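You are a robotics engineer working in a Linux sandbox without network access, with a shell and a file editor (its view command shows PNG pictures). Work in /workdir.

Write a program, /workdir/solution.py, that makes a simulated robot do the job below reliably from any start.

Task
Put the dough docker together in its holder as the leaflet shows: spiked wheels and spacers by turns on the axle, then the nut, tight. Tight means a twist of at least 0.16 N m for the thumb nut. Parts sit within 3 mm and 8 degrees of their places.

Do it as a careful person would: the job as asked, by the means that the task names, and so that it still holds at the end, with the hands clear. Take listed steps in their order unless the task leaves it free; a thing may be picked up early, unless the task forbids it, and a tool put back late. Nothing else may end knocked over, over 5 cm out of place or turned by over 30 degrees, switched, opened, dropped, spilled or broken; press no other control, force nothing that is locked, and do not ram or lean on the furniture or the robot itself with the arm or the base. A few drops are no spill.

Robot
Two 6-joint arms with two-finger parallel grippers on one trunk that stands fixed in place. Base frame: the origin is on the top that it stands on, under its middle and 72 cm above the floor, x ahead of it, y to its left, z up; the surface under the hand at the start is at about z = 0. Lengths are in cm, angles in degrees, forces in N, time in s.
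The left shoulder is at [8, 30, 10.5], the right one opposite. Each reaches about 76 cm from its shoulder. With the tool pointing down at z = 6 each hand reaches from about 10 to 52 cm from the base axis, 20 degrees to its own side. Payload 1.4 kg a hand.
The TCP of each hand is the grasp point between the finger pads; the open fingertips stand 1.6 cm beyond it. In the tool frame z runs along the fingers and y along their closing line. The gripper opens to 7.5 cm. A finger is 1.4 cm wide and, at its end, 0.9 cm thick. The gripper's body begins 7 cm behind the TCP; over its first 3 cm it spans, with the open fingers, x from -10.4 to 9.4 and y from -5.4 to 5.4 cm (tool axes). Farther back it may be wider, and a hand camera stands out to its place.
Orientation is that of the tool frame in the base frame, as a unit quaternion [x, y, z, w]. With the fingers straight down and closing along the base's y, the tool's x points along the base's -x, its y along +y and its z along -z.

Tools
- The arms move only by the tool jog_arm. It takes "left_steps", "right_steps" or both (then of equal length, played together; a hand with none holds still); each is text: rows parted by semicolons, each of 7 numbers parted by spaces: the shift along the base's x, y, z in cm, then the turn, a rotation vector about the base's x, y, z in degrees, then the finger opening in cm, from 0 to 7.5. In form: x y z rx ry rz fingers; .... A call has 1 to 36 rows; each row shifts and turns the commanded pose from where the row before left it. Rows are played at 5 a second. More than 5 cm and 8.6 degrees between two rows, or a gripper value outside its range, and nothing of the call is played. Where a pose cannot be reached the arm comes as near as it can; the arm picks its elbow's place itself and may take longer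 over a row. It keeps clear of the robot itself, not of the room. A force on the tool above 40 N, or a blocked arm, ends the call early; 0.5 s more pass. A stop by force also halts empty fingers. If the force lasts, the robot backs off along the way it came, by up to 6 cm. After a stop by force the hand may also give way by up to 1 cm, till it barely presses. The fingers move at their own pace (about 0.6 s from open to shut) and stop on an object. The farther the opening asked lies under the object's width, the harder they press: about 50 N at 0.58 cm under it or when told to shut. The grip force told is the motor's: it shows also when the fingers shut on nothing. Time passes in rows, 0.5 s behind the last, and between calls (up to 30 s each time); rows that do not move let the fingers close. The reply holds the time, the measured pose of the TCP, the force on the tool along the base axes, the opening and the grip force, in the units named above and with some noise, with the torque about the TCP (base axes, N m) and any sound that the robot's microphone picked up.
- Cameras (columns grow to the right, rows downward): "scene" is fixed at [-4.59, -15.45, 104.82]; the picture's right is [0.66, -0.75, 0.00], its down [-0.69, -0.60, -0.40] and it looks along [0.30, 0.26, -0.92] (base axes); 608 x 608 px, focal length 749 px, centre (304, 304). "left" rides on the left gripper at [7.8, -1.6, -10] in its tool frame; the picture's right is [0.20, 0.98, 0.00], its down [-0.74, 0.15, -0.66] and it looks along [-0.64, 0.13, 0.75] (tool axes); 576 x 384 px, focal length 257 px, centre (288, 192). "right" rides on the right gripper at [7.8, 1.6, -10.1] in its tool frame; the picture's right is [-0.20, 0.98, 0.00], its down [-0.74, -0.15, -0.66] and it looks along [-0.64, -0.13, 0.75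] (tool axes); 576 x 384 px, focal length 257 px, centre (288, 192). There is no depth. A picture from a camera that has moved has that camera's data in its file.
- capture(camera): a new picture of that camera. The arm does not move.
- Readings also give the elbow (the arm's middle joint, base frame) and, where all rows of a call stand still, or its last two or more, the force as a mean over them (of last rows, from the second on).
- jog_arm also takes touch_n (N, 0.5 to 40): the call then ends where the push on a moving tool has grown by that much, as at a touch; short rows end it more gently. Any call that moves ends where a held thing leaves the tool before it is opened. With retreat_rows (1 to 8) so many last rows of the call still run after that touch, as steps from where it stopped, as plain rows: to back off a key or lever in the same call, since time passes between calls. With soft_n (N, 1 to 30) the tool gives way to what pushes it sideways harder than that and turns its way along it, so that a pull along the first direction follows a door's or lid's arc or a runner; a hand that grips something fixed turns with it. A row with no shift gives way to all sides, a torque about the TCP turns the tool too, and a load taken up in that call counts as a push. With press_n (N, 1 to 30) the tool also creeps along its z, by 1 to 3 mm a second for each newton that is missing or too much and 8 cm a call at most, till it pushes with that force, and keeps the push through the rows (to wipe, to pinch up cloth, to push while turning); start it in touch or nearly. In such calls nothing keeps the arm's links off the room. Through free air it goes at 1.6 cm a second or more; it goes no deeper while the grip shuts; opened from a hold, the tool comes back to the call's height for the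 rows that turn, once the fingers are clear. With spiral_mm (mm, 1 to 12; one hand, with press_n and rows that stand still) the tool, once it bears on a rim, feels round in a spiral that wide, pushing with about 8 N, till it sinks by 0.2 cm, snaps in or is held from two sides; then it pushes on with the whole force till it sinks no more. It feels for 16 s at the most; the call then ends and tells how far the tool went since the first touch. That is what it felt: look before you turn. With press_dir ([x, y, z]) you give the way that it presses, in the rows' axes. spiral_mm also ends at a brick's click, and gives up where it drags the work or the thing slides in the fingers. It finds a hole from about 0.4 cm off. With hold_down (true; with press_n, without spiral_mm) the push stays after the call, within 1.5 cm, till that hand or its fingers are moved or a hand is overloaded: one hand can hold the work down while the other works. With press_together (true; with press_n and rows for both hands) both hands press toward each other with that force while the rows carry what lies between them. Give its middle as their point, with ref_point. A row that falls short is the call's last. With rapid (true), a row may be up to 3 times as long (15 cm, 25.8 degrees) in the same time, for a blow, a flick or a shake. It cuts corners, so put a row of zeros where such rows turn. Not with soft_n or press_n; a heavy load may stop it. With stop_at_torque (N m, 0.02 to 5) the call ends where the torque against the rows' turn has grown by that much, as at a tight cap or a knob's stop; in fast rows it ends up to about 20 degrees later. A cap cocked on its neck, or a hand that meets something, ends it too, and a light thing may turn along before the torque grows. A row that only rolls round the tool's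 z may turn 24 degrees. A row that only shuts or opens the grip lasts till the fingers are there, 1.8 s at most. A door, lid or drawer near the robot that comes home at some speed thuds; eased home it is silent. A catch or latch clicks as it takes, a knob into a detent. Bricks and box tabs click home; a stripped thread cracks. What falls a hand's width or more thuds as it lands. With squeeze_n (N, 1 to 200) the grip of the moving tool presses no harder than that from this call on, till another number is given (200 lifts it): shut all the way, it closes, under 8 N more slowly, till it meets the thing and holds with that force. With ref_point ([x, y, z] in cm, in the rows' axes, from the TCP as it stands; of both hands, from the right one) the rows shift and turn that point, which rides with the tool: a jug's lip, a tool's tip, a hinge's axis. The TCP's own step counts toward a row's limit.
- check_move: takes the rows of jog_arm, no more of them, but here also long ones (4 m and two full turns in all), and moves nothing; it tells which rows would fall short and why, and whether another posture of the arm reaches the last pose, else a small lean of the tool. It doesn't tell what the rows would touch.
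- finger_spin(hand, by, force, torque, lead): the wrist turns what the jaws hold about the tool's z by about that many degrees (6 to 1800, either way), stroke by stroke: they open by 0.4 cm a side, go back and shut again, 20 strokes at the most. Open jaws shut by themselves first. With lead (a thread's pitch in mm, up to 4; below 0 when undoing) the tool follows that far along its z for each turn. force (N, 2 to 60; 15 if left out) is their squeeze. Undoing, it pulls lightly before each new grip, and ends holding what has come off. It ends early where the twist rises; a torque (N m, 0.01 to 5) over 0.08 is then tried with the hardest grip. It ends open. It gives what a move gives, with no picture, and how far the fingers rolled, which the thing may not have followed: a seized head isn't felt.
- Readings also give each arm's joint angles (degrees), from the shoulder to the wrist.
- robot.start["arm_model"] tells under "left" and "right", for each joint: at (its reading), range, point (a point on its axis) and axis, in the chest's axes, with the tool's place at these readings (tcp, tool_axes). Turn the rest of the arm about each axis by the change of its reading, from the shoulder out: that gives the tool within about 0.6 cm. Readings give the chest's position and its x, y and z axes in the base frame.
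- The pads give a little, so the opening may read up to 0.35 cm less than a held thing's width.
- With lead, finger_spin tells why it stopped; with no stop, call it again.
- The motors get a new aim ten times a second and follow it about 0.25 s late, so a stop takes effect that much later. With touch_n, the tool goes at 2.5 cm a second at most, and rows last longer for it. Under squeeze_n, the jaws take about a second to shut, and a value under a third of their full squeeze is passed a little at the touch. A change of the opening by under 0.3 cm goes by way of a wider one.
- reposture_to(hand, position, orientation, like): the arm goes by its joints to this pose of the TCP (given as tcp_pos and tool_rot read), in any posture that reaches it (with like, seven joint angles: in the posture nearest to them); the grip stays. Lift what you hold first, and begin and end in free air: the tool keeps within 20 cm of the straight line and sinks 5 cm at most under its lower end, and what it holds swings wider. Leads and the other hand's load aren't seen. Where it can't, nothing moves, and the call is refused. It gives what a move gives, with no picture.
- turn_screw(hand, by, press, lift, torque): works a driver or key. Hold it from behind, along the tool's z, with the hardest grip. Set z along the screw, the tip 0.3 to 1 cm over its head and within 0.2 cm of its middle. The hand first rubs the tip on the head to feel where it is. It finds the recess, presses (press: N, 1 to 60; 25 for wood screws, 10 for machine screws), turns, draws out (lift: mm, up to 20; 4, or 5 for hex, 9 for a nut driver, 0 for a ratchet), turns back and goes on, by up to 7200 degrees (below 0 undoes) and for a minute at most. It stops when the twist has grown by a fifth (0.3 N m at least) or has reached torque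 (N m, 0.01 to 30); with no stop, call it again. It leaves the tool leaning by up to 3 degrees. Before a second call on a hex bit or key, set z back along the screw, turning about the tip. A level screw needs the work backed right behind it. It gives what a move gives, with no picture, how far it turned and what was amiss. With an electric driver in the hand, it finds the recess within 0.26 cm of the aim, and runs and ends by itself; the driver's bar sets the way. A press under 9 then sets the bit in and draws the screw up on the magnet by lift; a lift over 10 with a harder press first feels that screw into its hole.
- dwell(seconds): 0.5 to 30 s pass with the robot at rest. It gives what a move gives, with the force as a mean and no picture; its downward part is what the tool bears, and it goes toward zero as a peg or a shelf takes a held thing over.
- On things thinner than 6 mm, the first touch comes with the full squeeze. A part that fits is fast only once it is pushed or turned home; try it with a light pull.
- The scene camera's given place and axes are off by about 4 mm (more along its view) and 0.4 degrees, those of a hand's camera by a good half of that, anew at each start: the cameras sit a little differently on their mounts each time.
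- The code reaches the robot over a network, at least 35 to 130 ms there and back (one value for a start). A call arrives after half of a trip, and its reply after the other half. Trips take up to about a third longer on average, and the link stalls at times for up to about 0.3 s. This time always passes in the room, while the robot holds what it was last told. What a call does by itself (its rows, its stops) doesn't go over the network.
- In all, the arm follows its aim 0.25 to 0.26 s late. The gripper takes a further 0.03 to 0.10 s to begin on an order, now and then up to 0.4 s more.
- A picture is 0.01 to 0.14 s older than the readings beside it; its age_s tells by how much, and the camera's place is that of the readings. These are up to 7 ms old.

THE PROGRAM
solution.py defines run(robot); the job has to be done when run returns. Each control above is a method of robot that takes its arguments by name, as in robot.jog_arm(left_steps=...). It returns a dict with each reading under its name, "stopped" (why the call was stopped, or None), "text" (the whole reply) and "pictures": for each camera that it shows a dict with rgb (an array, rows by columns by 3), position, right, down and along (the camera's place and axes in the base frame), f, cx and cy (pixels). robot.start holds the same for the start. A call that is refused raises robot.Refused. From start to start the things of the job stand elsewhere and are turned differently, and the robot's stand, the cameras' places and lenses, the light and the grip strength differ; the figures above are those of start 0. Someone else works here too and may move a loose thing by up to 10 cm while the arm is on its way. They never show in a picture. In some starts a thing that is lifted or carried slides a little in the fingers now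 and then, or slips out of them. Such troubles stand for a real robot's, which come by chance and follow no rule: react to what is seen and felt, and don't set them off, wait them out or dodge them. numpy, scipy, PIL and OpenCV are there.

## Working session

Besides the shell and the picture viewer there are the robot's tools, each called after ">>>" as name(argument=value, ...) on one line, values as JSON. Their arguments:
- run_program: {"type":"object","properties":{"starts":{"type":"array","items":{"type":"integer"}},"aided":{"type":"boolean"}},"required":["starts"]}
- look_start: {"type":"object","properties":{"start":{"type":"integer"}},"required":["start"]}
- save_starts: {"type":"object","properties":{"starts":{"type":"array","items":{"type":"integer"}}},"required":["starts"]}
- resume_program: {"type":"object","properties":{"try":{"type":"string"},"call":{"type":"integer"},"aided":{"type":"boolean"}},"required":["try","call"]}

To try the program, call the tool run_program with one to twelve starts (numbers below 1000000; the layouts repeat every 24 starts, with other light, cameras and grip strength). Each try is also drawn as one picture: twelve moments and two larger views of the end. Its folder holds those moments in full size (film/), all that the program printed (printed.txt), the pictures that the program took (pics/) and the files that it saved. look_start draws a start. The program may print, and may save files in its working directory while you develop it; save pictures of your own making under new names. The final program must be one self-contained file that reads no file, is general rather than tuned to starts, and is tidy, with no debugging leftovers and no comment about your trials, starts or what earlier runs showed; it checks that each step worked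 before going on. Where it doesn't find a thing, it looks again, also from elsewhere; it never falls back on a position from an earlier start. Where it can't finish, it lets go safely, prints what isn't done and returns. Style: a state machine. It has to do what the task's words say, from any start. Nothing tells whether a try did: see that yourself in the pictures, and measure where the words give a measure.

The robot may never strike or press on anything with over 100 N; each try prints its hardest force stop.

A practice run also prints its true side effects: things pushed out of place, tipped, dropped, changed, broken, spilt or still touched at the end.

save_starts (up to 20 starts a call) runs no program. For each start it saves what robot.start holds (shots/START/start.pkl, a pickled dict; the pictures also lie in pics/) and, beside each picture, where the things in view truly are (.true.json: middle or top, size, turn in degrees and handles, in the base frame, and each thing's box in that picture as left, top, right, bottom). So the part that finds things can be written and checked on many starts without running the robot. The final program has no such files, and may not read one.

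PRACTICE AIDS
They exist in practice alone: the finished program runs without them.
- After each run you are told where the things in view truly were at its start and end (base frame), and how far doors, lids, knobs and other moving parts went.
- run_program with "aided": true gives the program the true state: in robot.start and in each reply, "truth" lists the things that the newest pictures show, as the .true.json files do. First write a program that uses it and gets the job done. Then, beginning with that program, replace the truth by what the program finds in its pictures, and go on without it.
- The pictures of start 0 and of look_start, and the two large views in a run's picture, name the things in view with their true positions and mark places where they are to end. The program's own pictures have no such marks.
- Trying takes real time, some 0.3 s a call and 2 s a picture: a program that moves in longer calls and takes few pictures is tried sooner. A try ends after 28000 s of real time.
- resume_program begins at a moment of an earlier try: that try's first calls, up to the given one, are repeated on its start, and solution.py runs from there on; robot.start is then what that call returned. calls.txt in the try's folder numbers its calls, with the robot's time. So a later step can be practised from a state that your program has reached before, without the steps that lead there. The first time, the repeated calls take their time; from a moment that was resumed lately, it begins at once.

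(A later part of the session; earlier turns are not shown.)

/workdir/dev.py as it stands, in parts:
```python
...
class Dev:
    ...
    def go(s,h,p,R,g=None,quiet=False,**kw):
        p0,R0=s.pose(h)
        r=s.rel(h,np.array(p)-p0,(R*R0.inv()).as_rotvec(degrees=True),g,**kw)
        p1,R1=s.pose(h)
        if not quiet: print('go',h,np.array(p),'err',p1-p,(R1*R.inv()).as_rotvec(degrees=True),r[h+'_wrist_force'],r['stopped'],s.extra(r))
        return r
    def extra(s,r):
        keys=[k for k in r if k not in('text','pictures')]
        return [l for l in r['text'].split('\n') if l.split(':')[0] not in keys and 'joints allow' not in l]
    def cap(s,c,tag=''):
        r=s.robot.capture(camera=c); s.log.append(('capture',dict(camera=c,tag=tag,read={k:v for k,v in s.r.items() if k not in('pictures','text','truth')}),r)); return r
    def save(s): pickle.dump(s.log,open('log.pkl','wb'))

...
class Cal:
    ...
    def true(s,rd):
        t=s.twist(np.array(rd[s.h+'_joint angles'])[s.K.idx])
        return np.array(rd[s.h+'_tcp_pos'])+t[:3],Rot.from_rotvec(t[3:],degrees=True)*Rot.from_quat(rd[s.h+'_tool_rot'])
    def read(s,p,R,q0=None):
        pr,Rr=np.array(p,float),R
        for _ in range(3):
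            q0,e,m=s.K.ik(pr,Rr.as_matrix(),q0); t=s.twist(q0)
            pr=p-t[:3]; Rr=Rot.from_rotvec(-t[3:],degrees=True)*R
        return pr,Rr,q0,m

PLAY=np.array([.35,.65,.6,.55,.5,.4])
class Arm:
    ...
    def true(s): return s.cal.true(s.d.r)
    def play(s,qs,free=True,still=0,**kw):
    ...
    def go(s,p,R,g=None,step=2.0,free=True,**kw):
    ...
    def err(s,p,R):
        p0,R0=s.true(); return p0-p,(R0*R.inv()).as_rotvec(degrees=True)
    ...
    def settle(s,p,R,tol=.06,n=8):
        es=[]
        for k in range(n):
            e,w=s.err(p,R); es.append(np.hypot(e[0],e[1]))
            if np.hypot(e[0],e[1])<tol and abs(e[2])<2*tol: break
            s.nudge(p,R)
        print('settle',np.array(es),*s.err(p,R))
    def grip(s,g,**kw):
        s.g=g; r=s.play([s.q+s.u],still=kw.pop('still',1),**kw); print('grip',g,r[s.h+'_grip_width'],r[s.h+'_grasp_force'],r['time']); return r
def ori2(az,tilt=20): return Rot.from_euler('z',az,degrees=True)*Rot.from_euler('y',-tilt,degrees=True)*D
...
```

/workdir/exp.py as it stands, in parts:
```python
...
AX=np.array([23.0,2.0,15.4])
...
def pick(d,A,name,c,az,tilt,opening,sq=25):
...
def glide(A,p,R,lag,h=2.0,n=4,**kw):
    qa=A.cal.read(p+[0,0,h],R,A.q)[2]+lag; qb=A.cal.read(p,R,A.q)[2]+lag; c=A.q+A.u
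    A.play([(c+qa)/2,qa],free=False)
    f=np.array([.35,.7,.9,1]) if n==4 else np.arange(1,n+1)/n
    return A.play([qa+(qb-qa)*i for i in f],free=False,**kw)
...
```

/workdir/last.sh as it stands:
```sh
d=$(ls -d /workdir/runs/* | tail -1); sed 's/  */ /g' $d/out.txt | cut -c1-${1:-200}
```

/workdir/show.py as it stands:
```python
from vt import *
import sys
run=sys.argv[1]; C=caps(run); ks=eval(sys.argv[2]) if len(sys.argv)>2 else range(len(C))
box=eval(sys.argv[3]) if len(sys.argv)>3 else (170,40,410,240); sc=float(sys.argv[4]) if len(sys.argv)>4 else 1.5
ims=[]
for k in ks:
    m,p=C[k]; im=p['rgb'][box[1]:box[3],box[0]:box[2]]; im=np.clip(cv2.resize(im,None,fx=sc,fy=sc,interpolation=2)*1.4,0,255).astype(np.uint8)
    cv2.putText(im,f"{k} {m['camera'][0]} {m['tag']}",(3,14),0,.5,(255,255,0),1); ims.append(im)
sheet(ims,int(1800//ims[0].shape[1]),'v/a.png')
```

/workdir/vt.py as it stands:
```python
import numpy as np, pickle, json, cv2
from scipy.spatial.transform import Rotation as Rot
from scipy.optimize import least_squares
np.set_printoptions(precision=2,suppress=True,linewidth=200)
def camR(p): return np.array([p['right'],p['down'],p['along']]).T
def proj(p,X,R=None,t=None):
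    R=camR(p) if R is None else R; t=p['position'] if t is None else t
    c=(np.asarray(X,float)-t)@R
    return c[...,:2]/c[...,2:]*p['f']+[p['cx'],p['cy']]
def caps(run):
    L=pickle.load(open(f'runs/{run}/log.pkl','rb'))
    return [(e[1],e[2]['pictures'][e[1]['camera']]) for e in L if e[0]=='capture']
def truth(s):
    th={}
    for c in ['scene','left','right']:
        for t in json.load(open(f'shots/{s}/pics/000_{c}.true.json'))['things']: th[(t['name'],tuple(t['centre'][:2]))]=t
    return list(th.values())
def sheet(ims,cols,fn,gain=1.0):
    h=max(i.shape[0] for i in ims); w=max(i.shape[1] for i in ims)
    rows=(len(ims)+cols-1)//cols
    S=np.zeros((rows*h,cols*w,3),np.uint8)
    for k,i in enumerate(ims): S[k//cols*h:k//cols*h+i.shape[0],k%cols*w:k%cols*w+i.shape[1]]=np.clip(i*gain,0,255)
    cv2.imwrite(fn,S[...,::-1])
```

View /workdir/v/a.png

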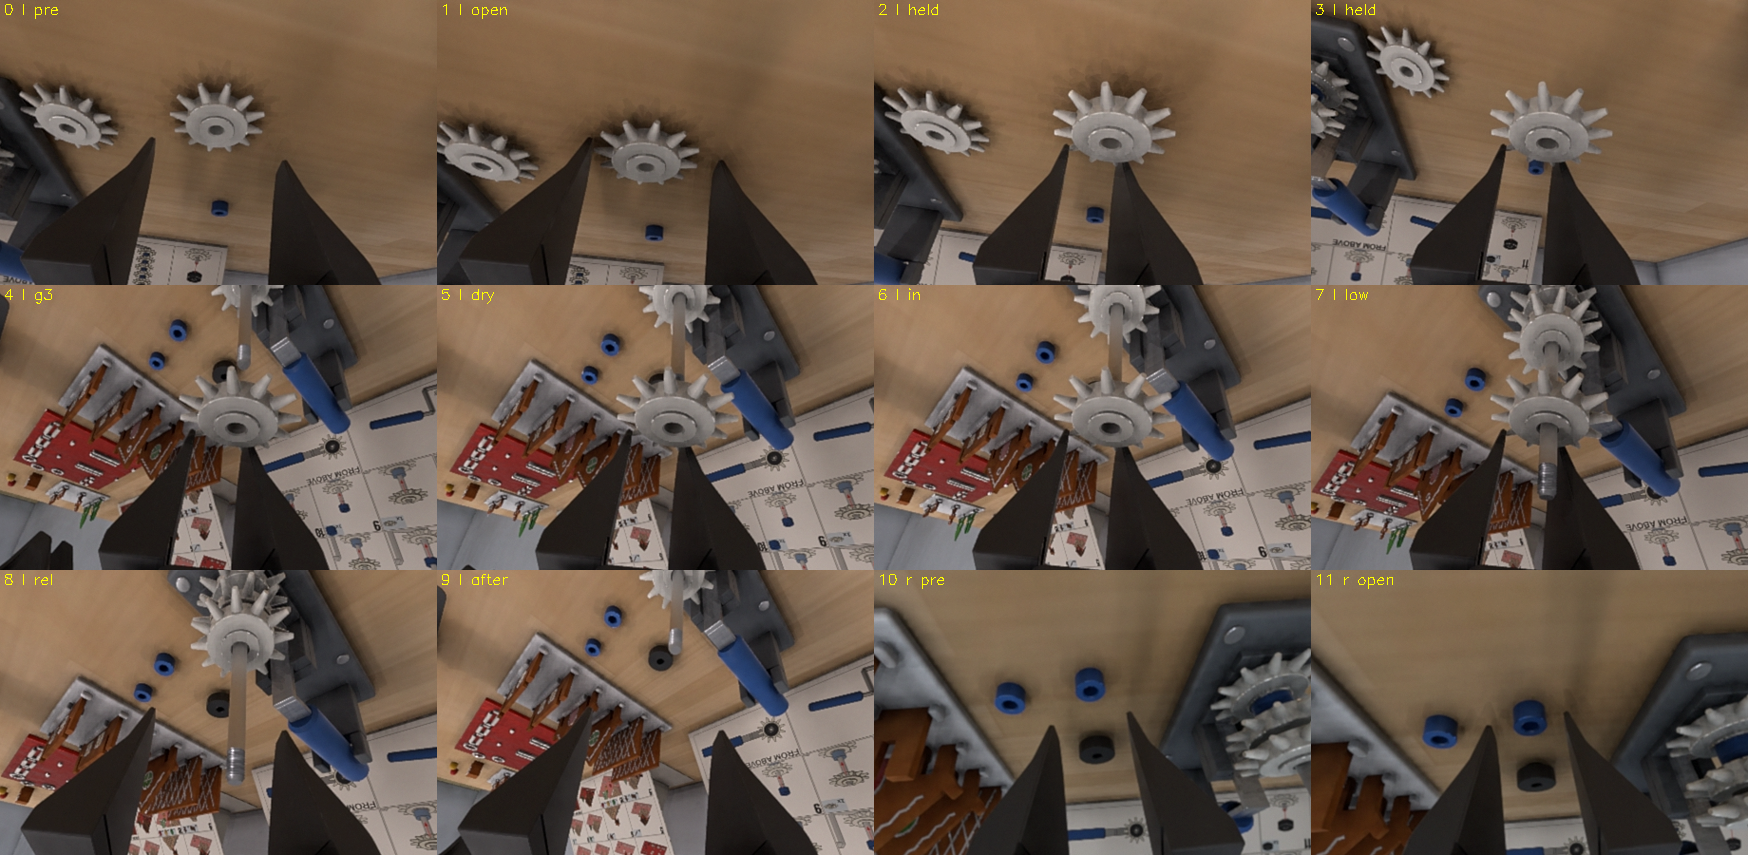

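```bash
cd /workdir; cat >> exp.py <<'EOF'
def nutinfo(d,A,tag=''):
    r=d.cap(A.h,tag); ts=[t for t in r['truth'] if t['name']=='thumb nut']; fr=[t['centre'] for t in r['truth'] if 'frame' in t['name']]
    print('   nut',tag,[(t['centre'],t['tilt'],t['yaw']) for t in ts],fr); return ts[0] if ts else None
def arc(A,c,off,az0,az1,tilt,dz=0,step=6,lag=None,**kw):
    n=int(np.ceil(abs(az1-az0)/step)); qs=[]; q=A.q; u=np.clip(A.u,-PLAY,PLAY)
    for k in range(1,n+1):
        R=ori2(az0+(az1-az0)*k/n,tilt); qn,m=A.cal.read(c+[0,0,dz*k/n]-R.apply(off),R,q if k>1 else None)[2:]
        if k==1: q=A.cal.read(c-ori2(az0,tilt).apply(off),ori2(az0,tilt),qn)[2]
        if m.min()<.5: print('  limit',m)
        u=np.clip(u+3*(qn-q),-PLAY,PLAY); q=qn; qs.append(q+u)
    r=A.play(qs,**kw); e,w=A.err(c+[0,0,dz]-R.apply(off),R)
    p,Rt=A.true(); print('arc',az1,'part',p+Rt.apply(off),w,r[A.h+'_wrist_force'],r[A.h+'_torque'],r[A.h+'_grip_width'],r['stopped']); return r
EOF
cat > solution.py <<'EOF'
import sys; sys.path.insert(0,'/workdir')
from exp import *
def run(robot):
    sys.stdout=open('out.txt','w',buffering=1)
    d=Dev(robot); L=Arm(d,'left'); A=Arm(d,'right')
    try:
        L.go([38,28,20],ori2(0,20)); A.go([38,-28,22],ori2(0,25)); L.go([22,15,22],ori2(-60,25),step=3); L.grip(0)
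        T=25
        off,H=pick(d,A,'thumb nut',(31,-7.7),5,T,5.0)
        R=ori2(100,T); at=lambda gap: AX+[0,0,gap+H/2]-R.apply(off)
        A.go(at(3.0),R,step=3); lag=np.zeros(6); d.cap(A.h,'g3')
        for k in range(4):
            glide(A,at(.7),R,lag); lag=A.u.copy(); e,w=A.err(at(.7),R); print('dry',e,w,lag)
            if k and np.hypot(*e[:2])<.05: break
        nutinfo(d,A,'dry'); d.cap('left','dry')
        r=glide(A,at(-.6),R,lag); e,w=A.err(at(-.6),R); print('real',e,w,r[A.h+'_wrist_force'])
        t=nutinfo(d,A,'in'); d.cap('left','in')
        z=t['centre'][2]
        for k in range(8):
            c=np.array([*AX[:2],z-.3])
            arc(A,c,off,100,60,T,free=False); t=nutinfo(d,A,'mid')
            arc(A,c,off,60,20,T,free=False); t=nutinfo(d,A,'turned'); d.cap('left','turned')
            z=t['centre'][2]; c=np.array([*AX[:2],z]); 
            A.go(c-ori2(20,T).apply(off),ori2(20,T))
            A.grip(4.4,still=2); t=nutinfo(d,A,'open')
            arc(A,c,off,20,100,T); A.settle(c-R.apply(off),R,.1,3)
            A.grip(0,still=3); t=nutinfo(d,A,'grip'); z=t['centre'][2]
    finally: d.save()
EOF
```

```text
(no output)
```

>>> run_program(starts=[0], aided=true)

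```text
start 0: the program crashed; ended at 41 s after 34 calls; force stops 0; side effects: docker knob is still touched; picture: runs/014_start0/film.png
truly, at the start (base frame, cm): spiked wheel middle [6.8, 14.6, 0.7], turned 77.0 degrees; spacer middle [18.0, -6.4, 0.6], turned 61.0 degrees; spiked wheel middle [18.6, 17.7, 0.7], turned 120.0 degrees; spacer middle [11.9, -4.0, 0.6], turned -147.0 degrees; spiked wheel middle [21.3, 8.5, 0.7], turned -12.0 degrees; spacer middle [23.5, -8.1, 0.6], turned 54.0 degrees; spiked wheel middle [33.3, 24.3, 0.7], turned -145.0 degrees; spacer middle [24.3, -13.3, 0.6], turned -151.0 degrees; spiked wheel middle [39.6, 14.8, 0.7], turned 154.0 degrees; thumb nut middle [31.0, -7.7, 0.9], turned -56.0 degrees; roof panel middle [38.0, -25.0, 4.9], turned -90.0 degrees; roof panel middle [42.5, -25.0, 4.9], turned -90.0 degrees; window gable middle [33.5, -25.0, 5.7], turned -90.0 degrees; door gable middle [29.0, -25.0, 5.7], turned -90.0 degrees; large panel holder middle [31.3, -25.0, 1.0], turned -90.0 degrees; gingerbread wall middle [24.5, -25.0, 3.3], turned -90.0 degrees
truly, at the end (base frame, cm): spiked wheel middle [6.8, 14.6, 0.7], turned 77.0 degrees; spacer middle [18.0, -6.4, 0.6], turned 61.0 degrees; spiked wheel middle [18.6, 17.7, 0.7], turned 120.0 degrees; spacer middle [11.9, -4.0, 0.6], turned -147.0 degrees; spiked wheel middle [21.3, 8.5, 0.7], turned -12.0 degrees; spacer middle [23.5, -8.1, 0.6], turned 54.0 degrees; spiked wheel middle [33.3, 24.3, 0.7], turned -145.0 degrees; spacer middle [24.3, -13.3, 0.6], turned -151.0 degrees; spiked wheel middle [39.6, 14.8, 0.7], turned 154.0 degrees; thumb nut middle [22.9, 2.2, 15.5], turned -16.0 degrees; docker frame middle [31.6,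 2.0, 8.3], turned 0.0 degrees; gingerbread wall middle [24.5, -25.0, 3.3], turned -90.0 degrees; door gable middle [29.0, -25.0, 5.7], turned -90.0 degrees; gingerbread wall middle [20.0, -25.0, 3.3], turned -90.0 degrees; window gable middle [33.5, -25.0, 5.7], turned -90.0 degrees; large panel holder middle [31.3, -25.0, 1.0], turned -90.0 degrees
Traceback (most recent call last):
  File "solution.py", line 24, in run
    A.go(c-ori2(20,T).apply(off),ori2(20,T))
    ~~~~^^^^^^^^^^^^^^^^^^^^^^^^^^^^^^^^^^^^
  File "/workdir/dev.py", line 90, in go
    return s.play(qs,free,**kw)
           ~~~~~~^^^^^^^^^^^^^^
  File "/workdir/dev.py", line 74, in play
    r=s.d.rows(s.h,rows,**kw); s.sync(); s.u=qs[-1]-s.q
  File "/workdir/dev.py", line 21, in rows
    return s.call('jog_arm',**{h+'_steps':'; '.join(' '.join('%.3f'%v for v in r) for r in rows)},**kw)
           ~~~~~~^^^^^^^^^^^^^^^^^^^^^^^^^^^^^^^^^^^^^^^^^^^^^^^^^^^^^^^^^^^^^^^^^^^^^^^^^^^^^^^^^^^^^^
  File "/workdir/dev.py", line 17, in call
    r=getattr(s.robot,name)(**kw)
Refused: row 1 steps farther than a row can; nothing moved
```

```bash
cd /workdir; sh last.sh 220
```

```text
grip 0 0.0 36.6 9.0
settle [0.12 0.09] [-0.05 0.07 -0.19] [0.05 0.08 0.21]
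grip 0 3.1 22.8 18.9
1 [ 0.2 -0.25 0.91]
1 [ 0.17 -0.15 0.93]
dry [-0.01 0.06 -0.26] [-0.81 0.62 0. ] [ 0.01 -0.94 0.69 -0.7 0.13 -0.09]
dry [0.03 0.02 0.11] [-0.2 0.1 -0.03] [ 0.05 -1.29 1.41 -1.27 0.14 -0.17]
 nut dry [([22.8, 1.9, 16.9], 0, 38.0)] [[31.7, 2.0, 8.3]]
real [-0.01 0.08 0.64] [ 1.18 -0.63 0.04] [1.1, 2.8, 4.9]
 nut in [([22.8, 2.0, 16.2], 1, 38.0)] [[31.7, 2.0, 8.3]]
arc 60 part [23.13 2.01 15.71] [-0.05 -0.04 0.05] [4.5, 3.8, 1.1] [0.06, 0.08, 0.15] 3.1 None
 nut mid [([22.9, 2.0, 15.5], 0, -1.0)] [[31.6, 2.0, 8.3]]
arc 20 part [23.1 2.1 15.7] [-0.61 0.04 25.52] [0.2, -1.9, -2.2] [0.08, 0.02, 0.05] 3.1 None
 nut turned [([22.9, 2.2, 15.5], 1, -16.0)] [[31.6, 2.0, 8.3]]
```

```bash
cd /workdir; python - <<'EOF'
import pickle
L=pickle.load(open('runs/014_start0/log.pkl','rb'))
r=[e for e in L if e[0]=='jog_arm'][-1][2]; print(r['text']); print(list(r.keys()))
EOF
python show.py 014_start0 "range(0,12)" "(130,20,450,260)" 1.38
```

```text
time: 40.8
left_tcp_pos: [22.22, 15.35, 21.51]
left_tool_rot: [0.508, 0.836, -0.119, 0.168]
left_wrist_force: [0.1, 0.1, -0.5]
left_torque: [-0.03, -0.04, 0.06]
left_grip_width: 0.0
left_grasp_force: 36.2
left_joint angles: [38.0, -18.3, 0.0, 99.1, 78.0, 78.8, -22.5]
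left_elbow: [0.96, 33.78, 35.51]
right_tcp_pos: [23.03, 1.92, 17.23]
right_tool_rot: [-0.384, 0.899, 0.073, 0.199]
right_wrist_force: [0.2, -1.9, -2.2]
right_torque: [0.08, 0.02, 0.05]
right_grip_width: 3.1
right_grasp_force: 23.2
right_joint angles: [63.9, 8.2, 0.0, 85.5, 63.2, 98.3, 16.0]
right_elbow: [8.6, -24.81, 36.59]
right hand out of reach, approached as far as the arm can: row 4 (row 4: the arm would meet the other arm; short by 0.0 cm and 6.0 degrees)
right joints allow a turn about the tool's z of: [100.0, 0.0]
chest position: [-0.0, -0.0, 10.5]
chest axes: [[1.0, 0.0, 0.0], [0.0, 1.0, 0.0], [0.0, 0.0, 1.0]]
['stopped', 'text', 'time', 'left_tcp_pos', 'left_tool_rot', 'left_wrist_force', 'left_torque', 'left_grip_width', 'left_grasp_force', 'left_joint angles', 'left_elbow', 'right_tcp_pos', 'right_tool_rot', 'right_wrist_force', 'right_torque', 'right_grip_width', 'right_grasp_force', 'right_joint angles', 'right_elbow', 'right hand out of reach, approached as far as the arm can', "right joints allow a turn about the tool's z of", 'chest position', 'chest axes', 'truth', 'pictures']
```

View /workdir/v/a.png

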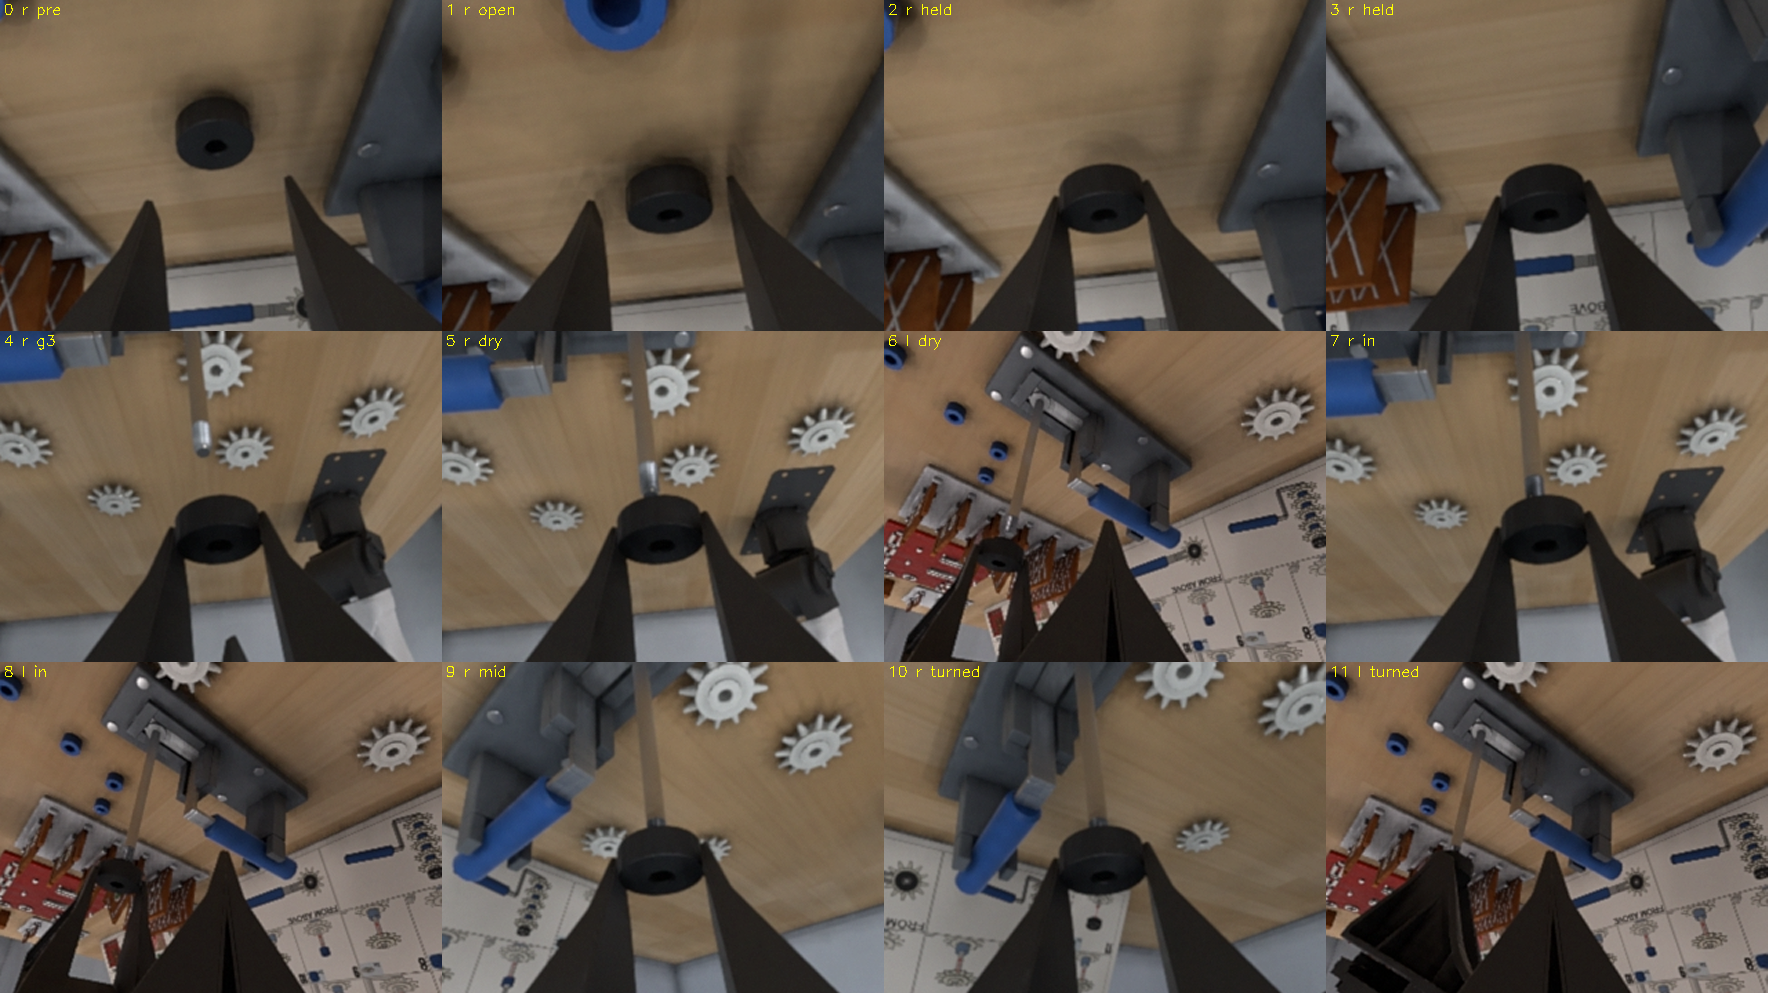

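```bash
cd /workdir; python - <<'EOF'
s=open('dev.py').read()
s=s.replace("""        keys=[k for k in r if k not in('text','pictures')]
        return [l for l in r['text'].split('\\n') if l.split(':')[0] not in keys and 'joints allow' not in l]""","""        return [l for l in r['text'].split('\\n') if not l.startswith(('time','left_','right_','chest','stopped')) and 'joints allow' not in l]""")
open('dev.py','w').write(s)
s=open('solution.py').read()
s=s.replace("L.go([22,15,22],ori2(-60,25),step=3); L.grip(0)","").replace("; d.cap('left','dry')","").replace("; d.cap('left','in')","").replace("; d.cap('left','turned')","").replace("range(8)","range(14)")
open('solution.py','w').write(s)
EOF
```

```text
(no output)
```

>>> run_program(starts=[0], aided=true)

```text
start 0: the program ran to its end; ended at 240 s after 187 calls; force stops 0; side effects: docker knob is still touched; picture: runs/015_start0/film.png
truly, at the start (base frame, cm): spiked wheel middle [6.8, 14.6, 0.7], turned 77.0 degrees; spacer middle [18.0, -6.4, 0.6], turned 61.0 degrees; spiked wheel middle [18.6, 17.7, 0.7], turned 120.0 degrees; spacer middle [11.9, -4.0, 0.6], turned -147.0 degrees; spiked wheel middle [21.3, 8.5, 0.7], turned -12.0 degrees; spacer middle [23.5, -8.1, 0.6], turned 54.0 degrees; spiked wheel middle [33.3, 24.3, 0.7], turned -145.0 degrees; spacer middle [24.3, -13.3, 0.6], turned -151.0 degrees; spiked wheel middle [39.6, 14.8, 0.7], turned 154.0 degrees; thumb nut middle [31.0, -7.7, 0.9], turned -56.0 degrees; roof panel middle [38.0, -25.0, 4.9], turned -90.0 degrees; roof panel middle [42.5, -25.0, 4.9], turned -90.0 degrees; window gable middle [33.5, -25.0, 5.7], turned -90.0 degrees; door gable middle [29.0, -25.0, 5.7], turned -90.0 degrees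; large panel holder middle [31.3, -25.0, 1.0], turned -90.0 degrees; gingerbread wall middle [24.5, -25.0, 3.3], turned -90.0 degrees
truly, at the end (base frame, cm): spiked wheel middle [6.8, 14.6, 0.7], turned 77.0 degrees; spacer middle [18.0, -6.4, 0.6], turned 61.0 degrees; spiked wheel middle [18.6, 17.7, 0.7], turned 120.0 degrees; spacer middle [11.9, -4.0, 0.6], turned -147.0 degrees; spiked wheel middle [21.3, 8.5, 0.7], turned -12.0 degrees; spacer middle [23.5, -8.1, 0.6], turned 54.0 degrees; spiked wheel middle [33.3, 24.3, 0.7], turned -145.0 degrees; spiked wheel middle [39.6, 14.8, 0.7], turned 154.0 degrees; thumb nut middle [22.8, 1.9, 15.2], turned 18.0 degrees; docker frame middle [31.6, 1.9, 8.4], turned 0.0 degrees; door gable middle [29.0, -25.0, 5.7], turned -90.0 degrees; gingerbread wall middle [20.0, -25.0, 3.3], turned -90.0 degrees; window gable middle [33.5, -25.0, 5.7], turned -90.0 degrees; large panel holder middle [31.3, -25.0, 1.0], turned -90.0 degrees; leaflet middle [57.4, 4.9, 13.3], turned -90.0 degrees; roof panel middle [38.0, -25.0, 4.9], turned -90.0 degrees
```

```bash
cd /workdir; sh last.sh 150
```

```text
settle [0.13 0.17 0.14 0.2 0.17 0.13 0.13 0.14] [-0.09 0.1 -0.01] [ 0.19 -0.03 0.13]
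grip 0 3.11 22.8 21.1
0 [ 0.25 -0.14 1.15]
0 [ 0.19 -0.17 1.13]
dry [ 0.03 0.07 -0.15] [-0.84 0.79 -0.05] [ 0.07 -1.16 1.22 -1.12 0.2 -0.01]
dry [-0.01 -0.08 -0.04] [ 0.11 0.28 -0. ] [ 0.22 -0.99 0.91 -1.02 0.41 -0.02]
dry [-0.03 0.07 0.22] [ 0.31 -0.03 0.01] [ 0.21 -0.97 1.34 -1.22 0.6 -0.03]
dry [-0.05 0.04 0.01] [0.14 0.11 0.05] [ 0.16 -0.92 1.28 -1.14 0.71 -0.04]
 nut dry [([22.8, 2.0, 16.9], 1, 39.0)] [[31.7, 2.0, 8.3]]
real [ 0.15 0.07 -0. ] [ 0.42 -0.42 -0.07] [1.8, 2.5, 3.9]
 nut in [([22.9, 2.0, 15.6], 0, 39.0)] [[31.6, 2.0, 8.3]]
arc 60 part [23.07 2. 15.6 ] [ 0.58 -0.51 0.26] [-0.7, -2.5, -0.8] [0.0, 0.03, 0.1] 3.11 None
 nut mid [([23.0, 2.0, 15.5], 0, -1.0)] [[31.7, 2.0, 8.3]]
arc 20 part [22.93 1.94 15.64] [ 0.08 -0.32 0.39] [0.1, -4.6, -0.6] [-0.01, -0.01, 0.05] 3.11 None
 nut turned [([23.0, 2.1, 15.5], 0, -41.0)] [[31.7, 2.0, 8.3]]
grip 4.4 4.41 0.0 51.1
 nut open [([23.0, 2.0, 15.5], 0, -41.0)] [[31.7, 2.0, 8.3]]
arc 100 part [23.03 2.09 15.54] [ 0.01 0.47 -0.46] [-5.8, -4.0, -5.1] [0.05, -0.09, -0.08] 4.41 None
settle [0.1 0.14 0.16] [ 0.05 -0.08 -0.17] [-0.57 0.56 -0.02]
grip 0 3.07 22.9 59.9
 nut grip [([22.9, 2.0, 15.5], 1, -40.0)] [[31.6, 2.0, 8.3]]
arc 60 part [22.88 2.02 15.34] [-0.12 0.15 0.44] [2.4, 3.2, 3.3] [-0.09, 0.18, 0.11] 3.06 None
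 nut mid [([22.8, 2.2, 15.5], 1, -80.0)] [[31.6, 2.0, 8.4]]
arc 20 part [22.89 2.16 15.35] [0.07 0.13 0.65] [-0.6, -7.8, 0.3] [0.09, -0.01, 0.15] 3.06 None
 nut turned [([23.0, 2.3, 15.5], 1, -119.0)] [[31.7, 2.0, 8.3]]
grip 4.4 4.43 0.1 67.6
 nut open [([23.0, 2.0, 15.5], 0, -119.0)] [[31.7, 2.0, 8.3]]
arc 100 part [23.11 2.09 15.63] [0.44 0.29 0.08] [-2.0, -1.4, -1.6] [0.0, -0.05, -0.07] 4.43 None
settle [0.15 0.05] [-0.05 0. -0.07] [-0.21 0.52 0.3 ]
grip 0 3.07 21.9 74.5
 nut grip [([22.8, 1.9, 15.5], 1, -119.0)] [[31.6, 1.9, 8.3]]
arc 60 part [23.06 2.07 15.41] [ 0.31 -0.22 0.06] [2.5, 2.7, 2.7] [-0.11, 0.12, 0.11] 3.06 None
 nut mid [([22.9, 2.1, 15.5], 1, -159.0)] [[31.6, 2.0, 8.3]]
arc 20 part [22.98 2.06 15.41] [ 0.2 -0.18 0.31] [-1.3, -5.4, -3.2] [0.07, -0.02, 0.13] 3.06 None
 nut turned [([23.0, 2.2, 15.5], 1, 161.0)] [[31.7, 2.0, 8.3]]
grip 4.4 4.37 0.1 82.6
 nut open [([23.0, 2.0, 15.5], 0, 162.0)] [[31.7, 2.0, 8.3]]
arc 100 part [23.06 1.98 15.52] [-0.23 0.49 -0.28] [-3.8, -5.4, -5.2] [0.04, -0.1, -0.09] 4.37 None
settle [0.07] [ 0.07 -0.02 0.02] [-0.23 0.49 -0.28]
grip 0 3.12 22.3 88.3
 nut grip [([22.9, 1.9, 15.5], 0, 162.0)] [[31.6, 2.0, 8.3]]
arc 60 part [23.09 2.16 15.5 ] [ 0.78 -0.1 0.1 ] [0.9, -0.6, 0.3] [-0.03, 0.07, -0.03] 3.12 None
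 nut mid [([22.9, 2.2, 15.5], 1, 122.0)] [[31.6, 2.0, 8.3]]
arc 20 part [23.04 2.18 15.54] [ 0.15 -0.33 0.66] [-1.3, -4.9, 0.6] [0.08, -0.05, 0.09] 3.12 None
 nut turned [([23.0, 2.3, 15.5], 1, 83.0)] [[31.7, 2.0, 8.3]]
grip 4.4 4.43 0.1 95.7
 nut open [([23.0, 2.0, 15.4], 0, 83.0)] [[31.7, 2.0, 8.3]]
arc 100 part [22.98 1.89 15.48] [-0.5 0.46 -0.62] [-3.2, -3.0, -2.9] [0.01, -0.03, -0.07] 4.43 None
settle [0.1] [-0.02 -0.1 -0.01] [-0.5 0.46 -0.62]
grip 0 3.05 22.9 101.6
 nut grip [([22.9, 2.0, 15.4], 0, 83.0)] [[31.6, 2.0, 8.3]]
arc 60 part [22.9 1.91 15.5 ] [0.08 0.26 0.49] [2.5, 3.4, 4.2] [-0.11, 0.19, 0.12] 3.05 None
 nut mid [([22.8, 2.0, 15.4], 1, 44.0)] [[31.6, 2.0, 8.4]]
arc 20 part [22.86 2.07 15.48] [0.26 0.17 0.81] [-2.6, -8.1, -0.2] [0.1, 0.05, 0.13] 3.02 None
 nut turned [([23.0, 2.2, 15.4], 1, 5.0)] [[31.7, 2.0, 8.3]]
grip 4.4 4.44 0.0 108.8
 nut open [([23.0, 2.0, 15.4], 0, 5.0)] [[31.7, 2.0, 8.3]]
arc 100 part [23.05 1.97 15.38] [-0.12 0.1 -0.37] [-4.4, -5.1, -5.8] [0.06, -0.04, -0.09] 4.44 None
settle [0.06] [ 0.05 -0.03 -0.01] [-0.12 0.1 -0.37]
grip 0 3.09 23.0 114.5
 nut grip [([22.9, 1.9, 15.4], 0, 5.0)] [[31.6, 1.9, 8.3]]
arc 60 part [23.06 2.08 15.4 ] [ 0.35 -0.38 0.35] [3.9, 1.8, 3.3] [-0.02, 0.16, 0.09] 3.09 None
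 nut mid [([22.9, 2.1, 15.4], 1, -34.0)] [[31.6, 2.0, 8.3]]
arc 20 part [22.98 2.02 15.38] [ 0.21 -0.43 0.43] [-0.5, -4.6, 0.4] [0.0, -0.07, 0.09] 3.09 None
 nut turned [([23.0, 2.2, 15.4], 1, -74.0)] [[31.7, 2.0, 8.3]]
grip 4.4 4.39 0.0 121.7
 nut open [([23.0, 2.0, 15.4], 0, -74.0)] [[31.7, 2.0, 8.3]]
arc 100 part [23.08 1.99 15.37] [-0.3 0.19 -0.11] [-4.1, -5.1, -4.0] [0.03, -0.05, -0.08] 4.39 None
settle [0.08] [ 0.08 -0.01 -0.03] [-0.3 0.19 -0.11]
grip 0 3.04 22.3 127.5
 nut grip [([22.9, 1.9, 15.4], 0, -74.0)] [[31.6, 1.9, 8.3]]
arc 60 part [23.05 2.17 15.39] [ 0.56 -0.33 -0.14] [1.0, -1.8, 0.3] [0.03, 0.1, 0.11] 3.06 None
 nut mid [([22.9, 2.2, 15.4], 1, -113.0)] [[31.6, 2.0, 8.3]]
arc 20 part [22.97 2.13 15.4 ] [ 0.08 -0.32 0.39] [-0.9, -5.1, -0.1] [0.06, 0.04, 0.13] 3.06 None
 nut turned [([23.0, 2.3, 15.4], 1, -153.0)] [[31.7, 2.0, 8.3]]
grip 4.4 4.38 0.0 134.7
 nut open [([23.0, 2.0, 15.4], 0, -152.0)] [[31.7, 2.0, 8.3]]
arc 100 part [23.09 1.99 15.43] [-0.52 -0.07 -0.15] [-2.8, -3.4, -3.3] [0.03, -0.04, -0.07] 4.38 None
settle [0.09] [0.09 0. 0.03] [-0.52 -0.07 -0.15]
grip 0 3.02 22.7 140.6
 nut grip [([22.9, 2.0, 15.4], 0, -152.0)] [[31.6, 2.0, 8.3]]
arc 60 part [22.99 2.03 15.45] [ 0.29 -0.35 -0.07] [0.8, -2.8, -0.5] [0.03, 0.08, 0.13] 3.02 None
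 nut mid [([22.9, 2.1, 15.4], 1, 168.0)] [[31.6, 2.0, 8.3]]
arc 20 part [22.96 2.11 15.45] [-0.03 -0.48 0.49] [-0.7, -5.4, 0.2] [0.07, 0.05, 0.12] 3.02 None
 nut turned [([23.0, 2.2, 15.4], 1, 128.0)] [[31.7, 2.0, 8.3]]
grip 4.4 4.42 0.1 147.8
 nut open [([23.0, 2.0, 15.3], 0, 129.0)] [[31.7, 2.0, 8.3]]
arc 100 part [22.98 2.13 15.43] [-0.22 0.15 -0.28] [-0.7, -0.1, -0.1] [0.0, 0.03, -0.04] 4.42 None
settle [0.13 0.08] [-0.05 -0.06 -0.04] [-0.55 0.28 -0.24]
grip 0 3.1 22.1 154.6
 nut grip [([22.8, 1.9, 15.3], 1, 129.0)] [[31.6, 1.9, 8.4]]
arc 60 part [23.04 2.19 15.32] [ 0.36 -0.24 0.49] [-0.8, -2.0, -0.7] [0.01, 0.02, 0.12] 3.1 None
 nut mid [([23.0, 2.3, 15.3], 1, 90.0)] [[31.7, 2.0, 8.3]]
arc 20 part [22.97 2.13 15.34] [ 0.05 -0.1 0.39] [-0.6, -4.3, 0.5] [0.07, -0.05, 0.12] 3.1 None
 nut turned [([23.0, 2.3, 15.3], 1, 50.0)] [[31.7, 2.0, 8.3]]
grip 4.4 4.38 0.0 161.8
 nut open [([23.0, 2.0, 15.3], 0, 50.0)] [[31.7, 2.0, 8.3]]
arc 100 part [23.08 2.05 15.32] [-0.46 0.14 0.05] [-5.3, -5.7, -4.6] [0.02, -0.1, -0.11] 4.38 None
settle [0.1 0.05] [-0.02 0.04 0.04] [-0.44 0.12 0.14]
grip 0 3.08 22.0 168.6
 nut grip [([22.9, 1.9, 15.3], 1, 50.0)] [[31.6, 1.9, 8.3]]
arc 60 part [22.96 2.19 15.29] [ 0.17 -0.35 0.44] [1.6, 1.1, 1.2] [0.0, 0.16, 0.07] 3.04 None
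 nut mid [([22.8, 2.2, 15.3], 1, 12.0)] [[31.6, 2.0, 8.4]]
arc 20 part [23.03 2.17 15.31] [ 0.07 -0.57 0.62] [-0.6, -3.6, -0.3] [0.0, 0.03, 0.11] 3.04 None
 nut turned [([23.0, 2.3, 15.3], 1, -28.0)] [[31.7, 2.0, 8.3]]
grip 4.4 4.46 0.0 175.8
 nut open [([23.0, 2.0, 15.3], 0, -27.0)] [[31.7, 1.9, 8.3]]
arc 100 part [22.98 2.15 15.35] [-0.55 0.29 -0.24] [-2.8, -2.4, -1.9] [0.03, -0.08, -0.06] 4.46 None
settle [0.16 0.05] [-0.02 0.04 0.08] [-0.65 0.34 -0.16]
grip 0 3.05 22.2 182.6
 nut grip [([22.9, 1.9, 15.3], 0, -27.0)] [[31.6, 1.9, 8.3]]
arc 60 part [23.02 2.25 15.37] [ 0.19 -0.62 0.45] [3.3, 3.6, 2.7] [-0.08, 0.05, 0.11] 3.05 None
 nut mid [([23.0, 2.3, 15.3], 1, -67.0)] [[31.7, 2.0, 8.3]]
arc 20 part [22.94 2.06 15.33] [-0.15 0.09 0.6 ] [-0.7, -4.5, 0.5] [0.02, -0.04, 0.12] 3.06 None
 nut turned [([23.0, 2.2, 15.3], 1, -107.0)] [[31.7, 2.0, 8.3]]
grip 4.4 4.39 0.0 189.8
 nut open [([23.0, 2.0, 15.3], 0, -107.0)] [[31.7, 2.0, 8.3]]
arc 100 part [23.04 2.11 15.37] [-0.22 0.37 -0.47] [-3.6, -4.5, -3.6] [0.07, -0.03, -0.03] 4.39 None
settle [0.12 0.1 ] [-0.09 -0.04 0.08] [-0.66 0.49 -0.12]
grip 0 3.08 23.3 196.6
 nut grip [([22.9, 2.0, 15.3], 0, -106.0)] [[31.6, 2.0, 8.3]]
arc 60 part [23.02 2.18 15.38] [0.19 0.07 0.46] [3.1, 1.2, 2.1] [-0.02, 0.08, 0.11] 3.08 None
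 nut mid [([23.0, 2.3, 15.3], 1, -146.0)] [[31.7, 2.0, 8.3]]
arc 20 part [22.91 2.1 15.36] [0.17 0.04 0.78] [-2.9, -7.2, 0.4] [0.02, -0.1, 0.03] 3.08 None
 nut turned [([23.0, 2.3, 15.2], 1, 175.0)] [[31.7, 2.0, 8.3]]
grip 4.4 4.4 0.0 203.7
 nut open [([23.0, 2.0, 15.2], 0, 175.0)] [[31.7, 2.0, 8.3]]
arc 100 part [22.98 2.08 15.08] [-0.79 0.13 -0.03] [-3.7, -4.4, -4.4] [-0.01, -0.05, -0.08] 4.4 None
settle [0.09] [-0.02 0.09 -0.12] [-0.79 0.13 -0.03]
grip 0 3.04 21.8 209.4
 nut grip [([22.8, 1.9, 15.2], 0, 175.0)] [[31.6, 1.9, 8.3]]
arc 60 part [22.91 2. 15.1 ] [0.06 0.16 0.2 ] [3.8, 2.5, 4.0] [-0.12, 0.21, 0.11] 3.04 None
 nut mid [([22.8, 2.0, 15.2], 1, 136.0)] [[31.6, 2.0, 8.4]]
arc 20 part [22.96 2.05 15.1 ] [0.23 0.3 0.33] [-0.8, -5.1, -0.4] [0.07, 0.11, 0.13] 3.04 None
 nut turned [([22.9, 2.2, 15.2], 1, 96.0)] [[31.6, 2.0, 8.3]]
grip 4.4 4.41 0.0 217.0
 nut open [([23.0, 2.0, 15.2], 0, 96.0)] [[31.7, 2.0, 8.3]]
arc 100 part [22.95 2.13 15.01] [-0.51 0.54 -0.28] [-3.5, -3.6, -2.9] [0.02, -0.06, -0.09] 4.41 None
settle [0.15 0.16 0.25] [-0.02 -0.04 -0. ] [-0.55 0.37 0.11]
grip 0 3.1 22.9 225.8
 nut grip [([22.9, 1.9, 15.2], 0, 96.0)] [[31.6, 2.0, 8.3]]
arc 60 part [23.05 2.1 15.11] [-0.01 -0.43 0.24] [2.0, 1.8, 2.3] [-0.07, 0.07, 0.12] 3.1 None
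 nut mid [([23.0, 2.2, 15.2], 1, 57.0)] [[31.7, 2.0, 8.3]]
arc 20 part [22.92 2.02 15.09] [-0.1 -0.37 0.71] [-0.9, -5.4, 0.2] [0.06, 0.09, 0.11] 3.1 None
 nut turned [([23.0, 2.2, 15.2], 0, 17.0)] [[31.7, 2.0, 8.3]]
grip 4.4 4.38 0.0 232.7
 nut open [([23.0, 2.0, 15.2], 0, 17.0)] [[31.7, 2.0, 8.3]]
arc 100 part [23.03 2.15 15.1 ] [-0.22 0.3 -0.16] [-2.5, -4.3, -3.1] [0.03, -0.03, -0.05] 4.38 None
settle [0.16 0.05] [-0.04 -0.04 -0.08] [-0.56 0.41 -0.05]
grip 0 3.06 22.6 239.8
 nut grip [([22.8, 1.9, 15.2], 1, 18.0)] [[31.6, 1.9, 8.4]]
```

```bash
cd /workdir; python - <<'EOF'
from vt import *
ims=[]
for s in range(0,24,2):
    st=pickle.load(open(f'shots/{s}/start.pkl','rb')); im=st['pictures']['scene']['rgb']; im=cv2.resize(im,(460,460),interpolation=cv2.INTER_AREA); cv2.putText(im,str(s),(5,20),0,.7,(255,255,0),2); ims.append(im)
sheet(ims,4,'v/a.png',1.4)
EOF
```

```text
(no output)
```

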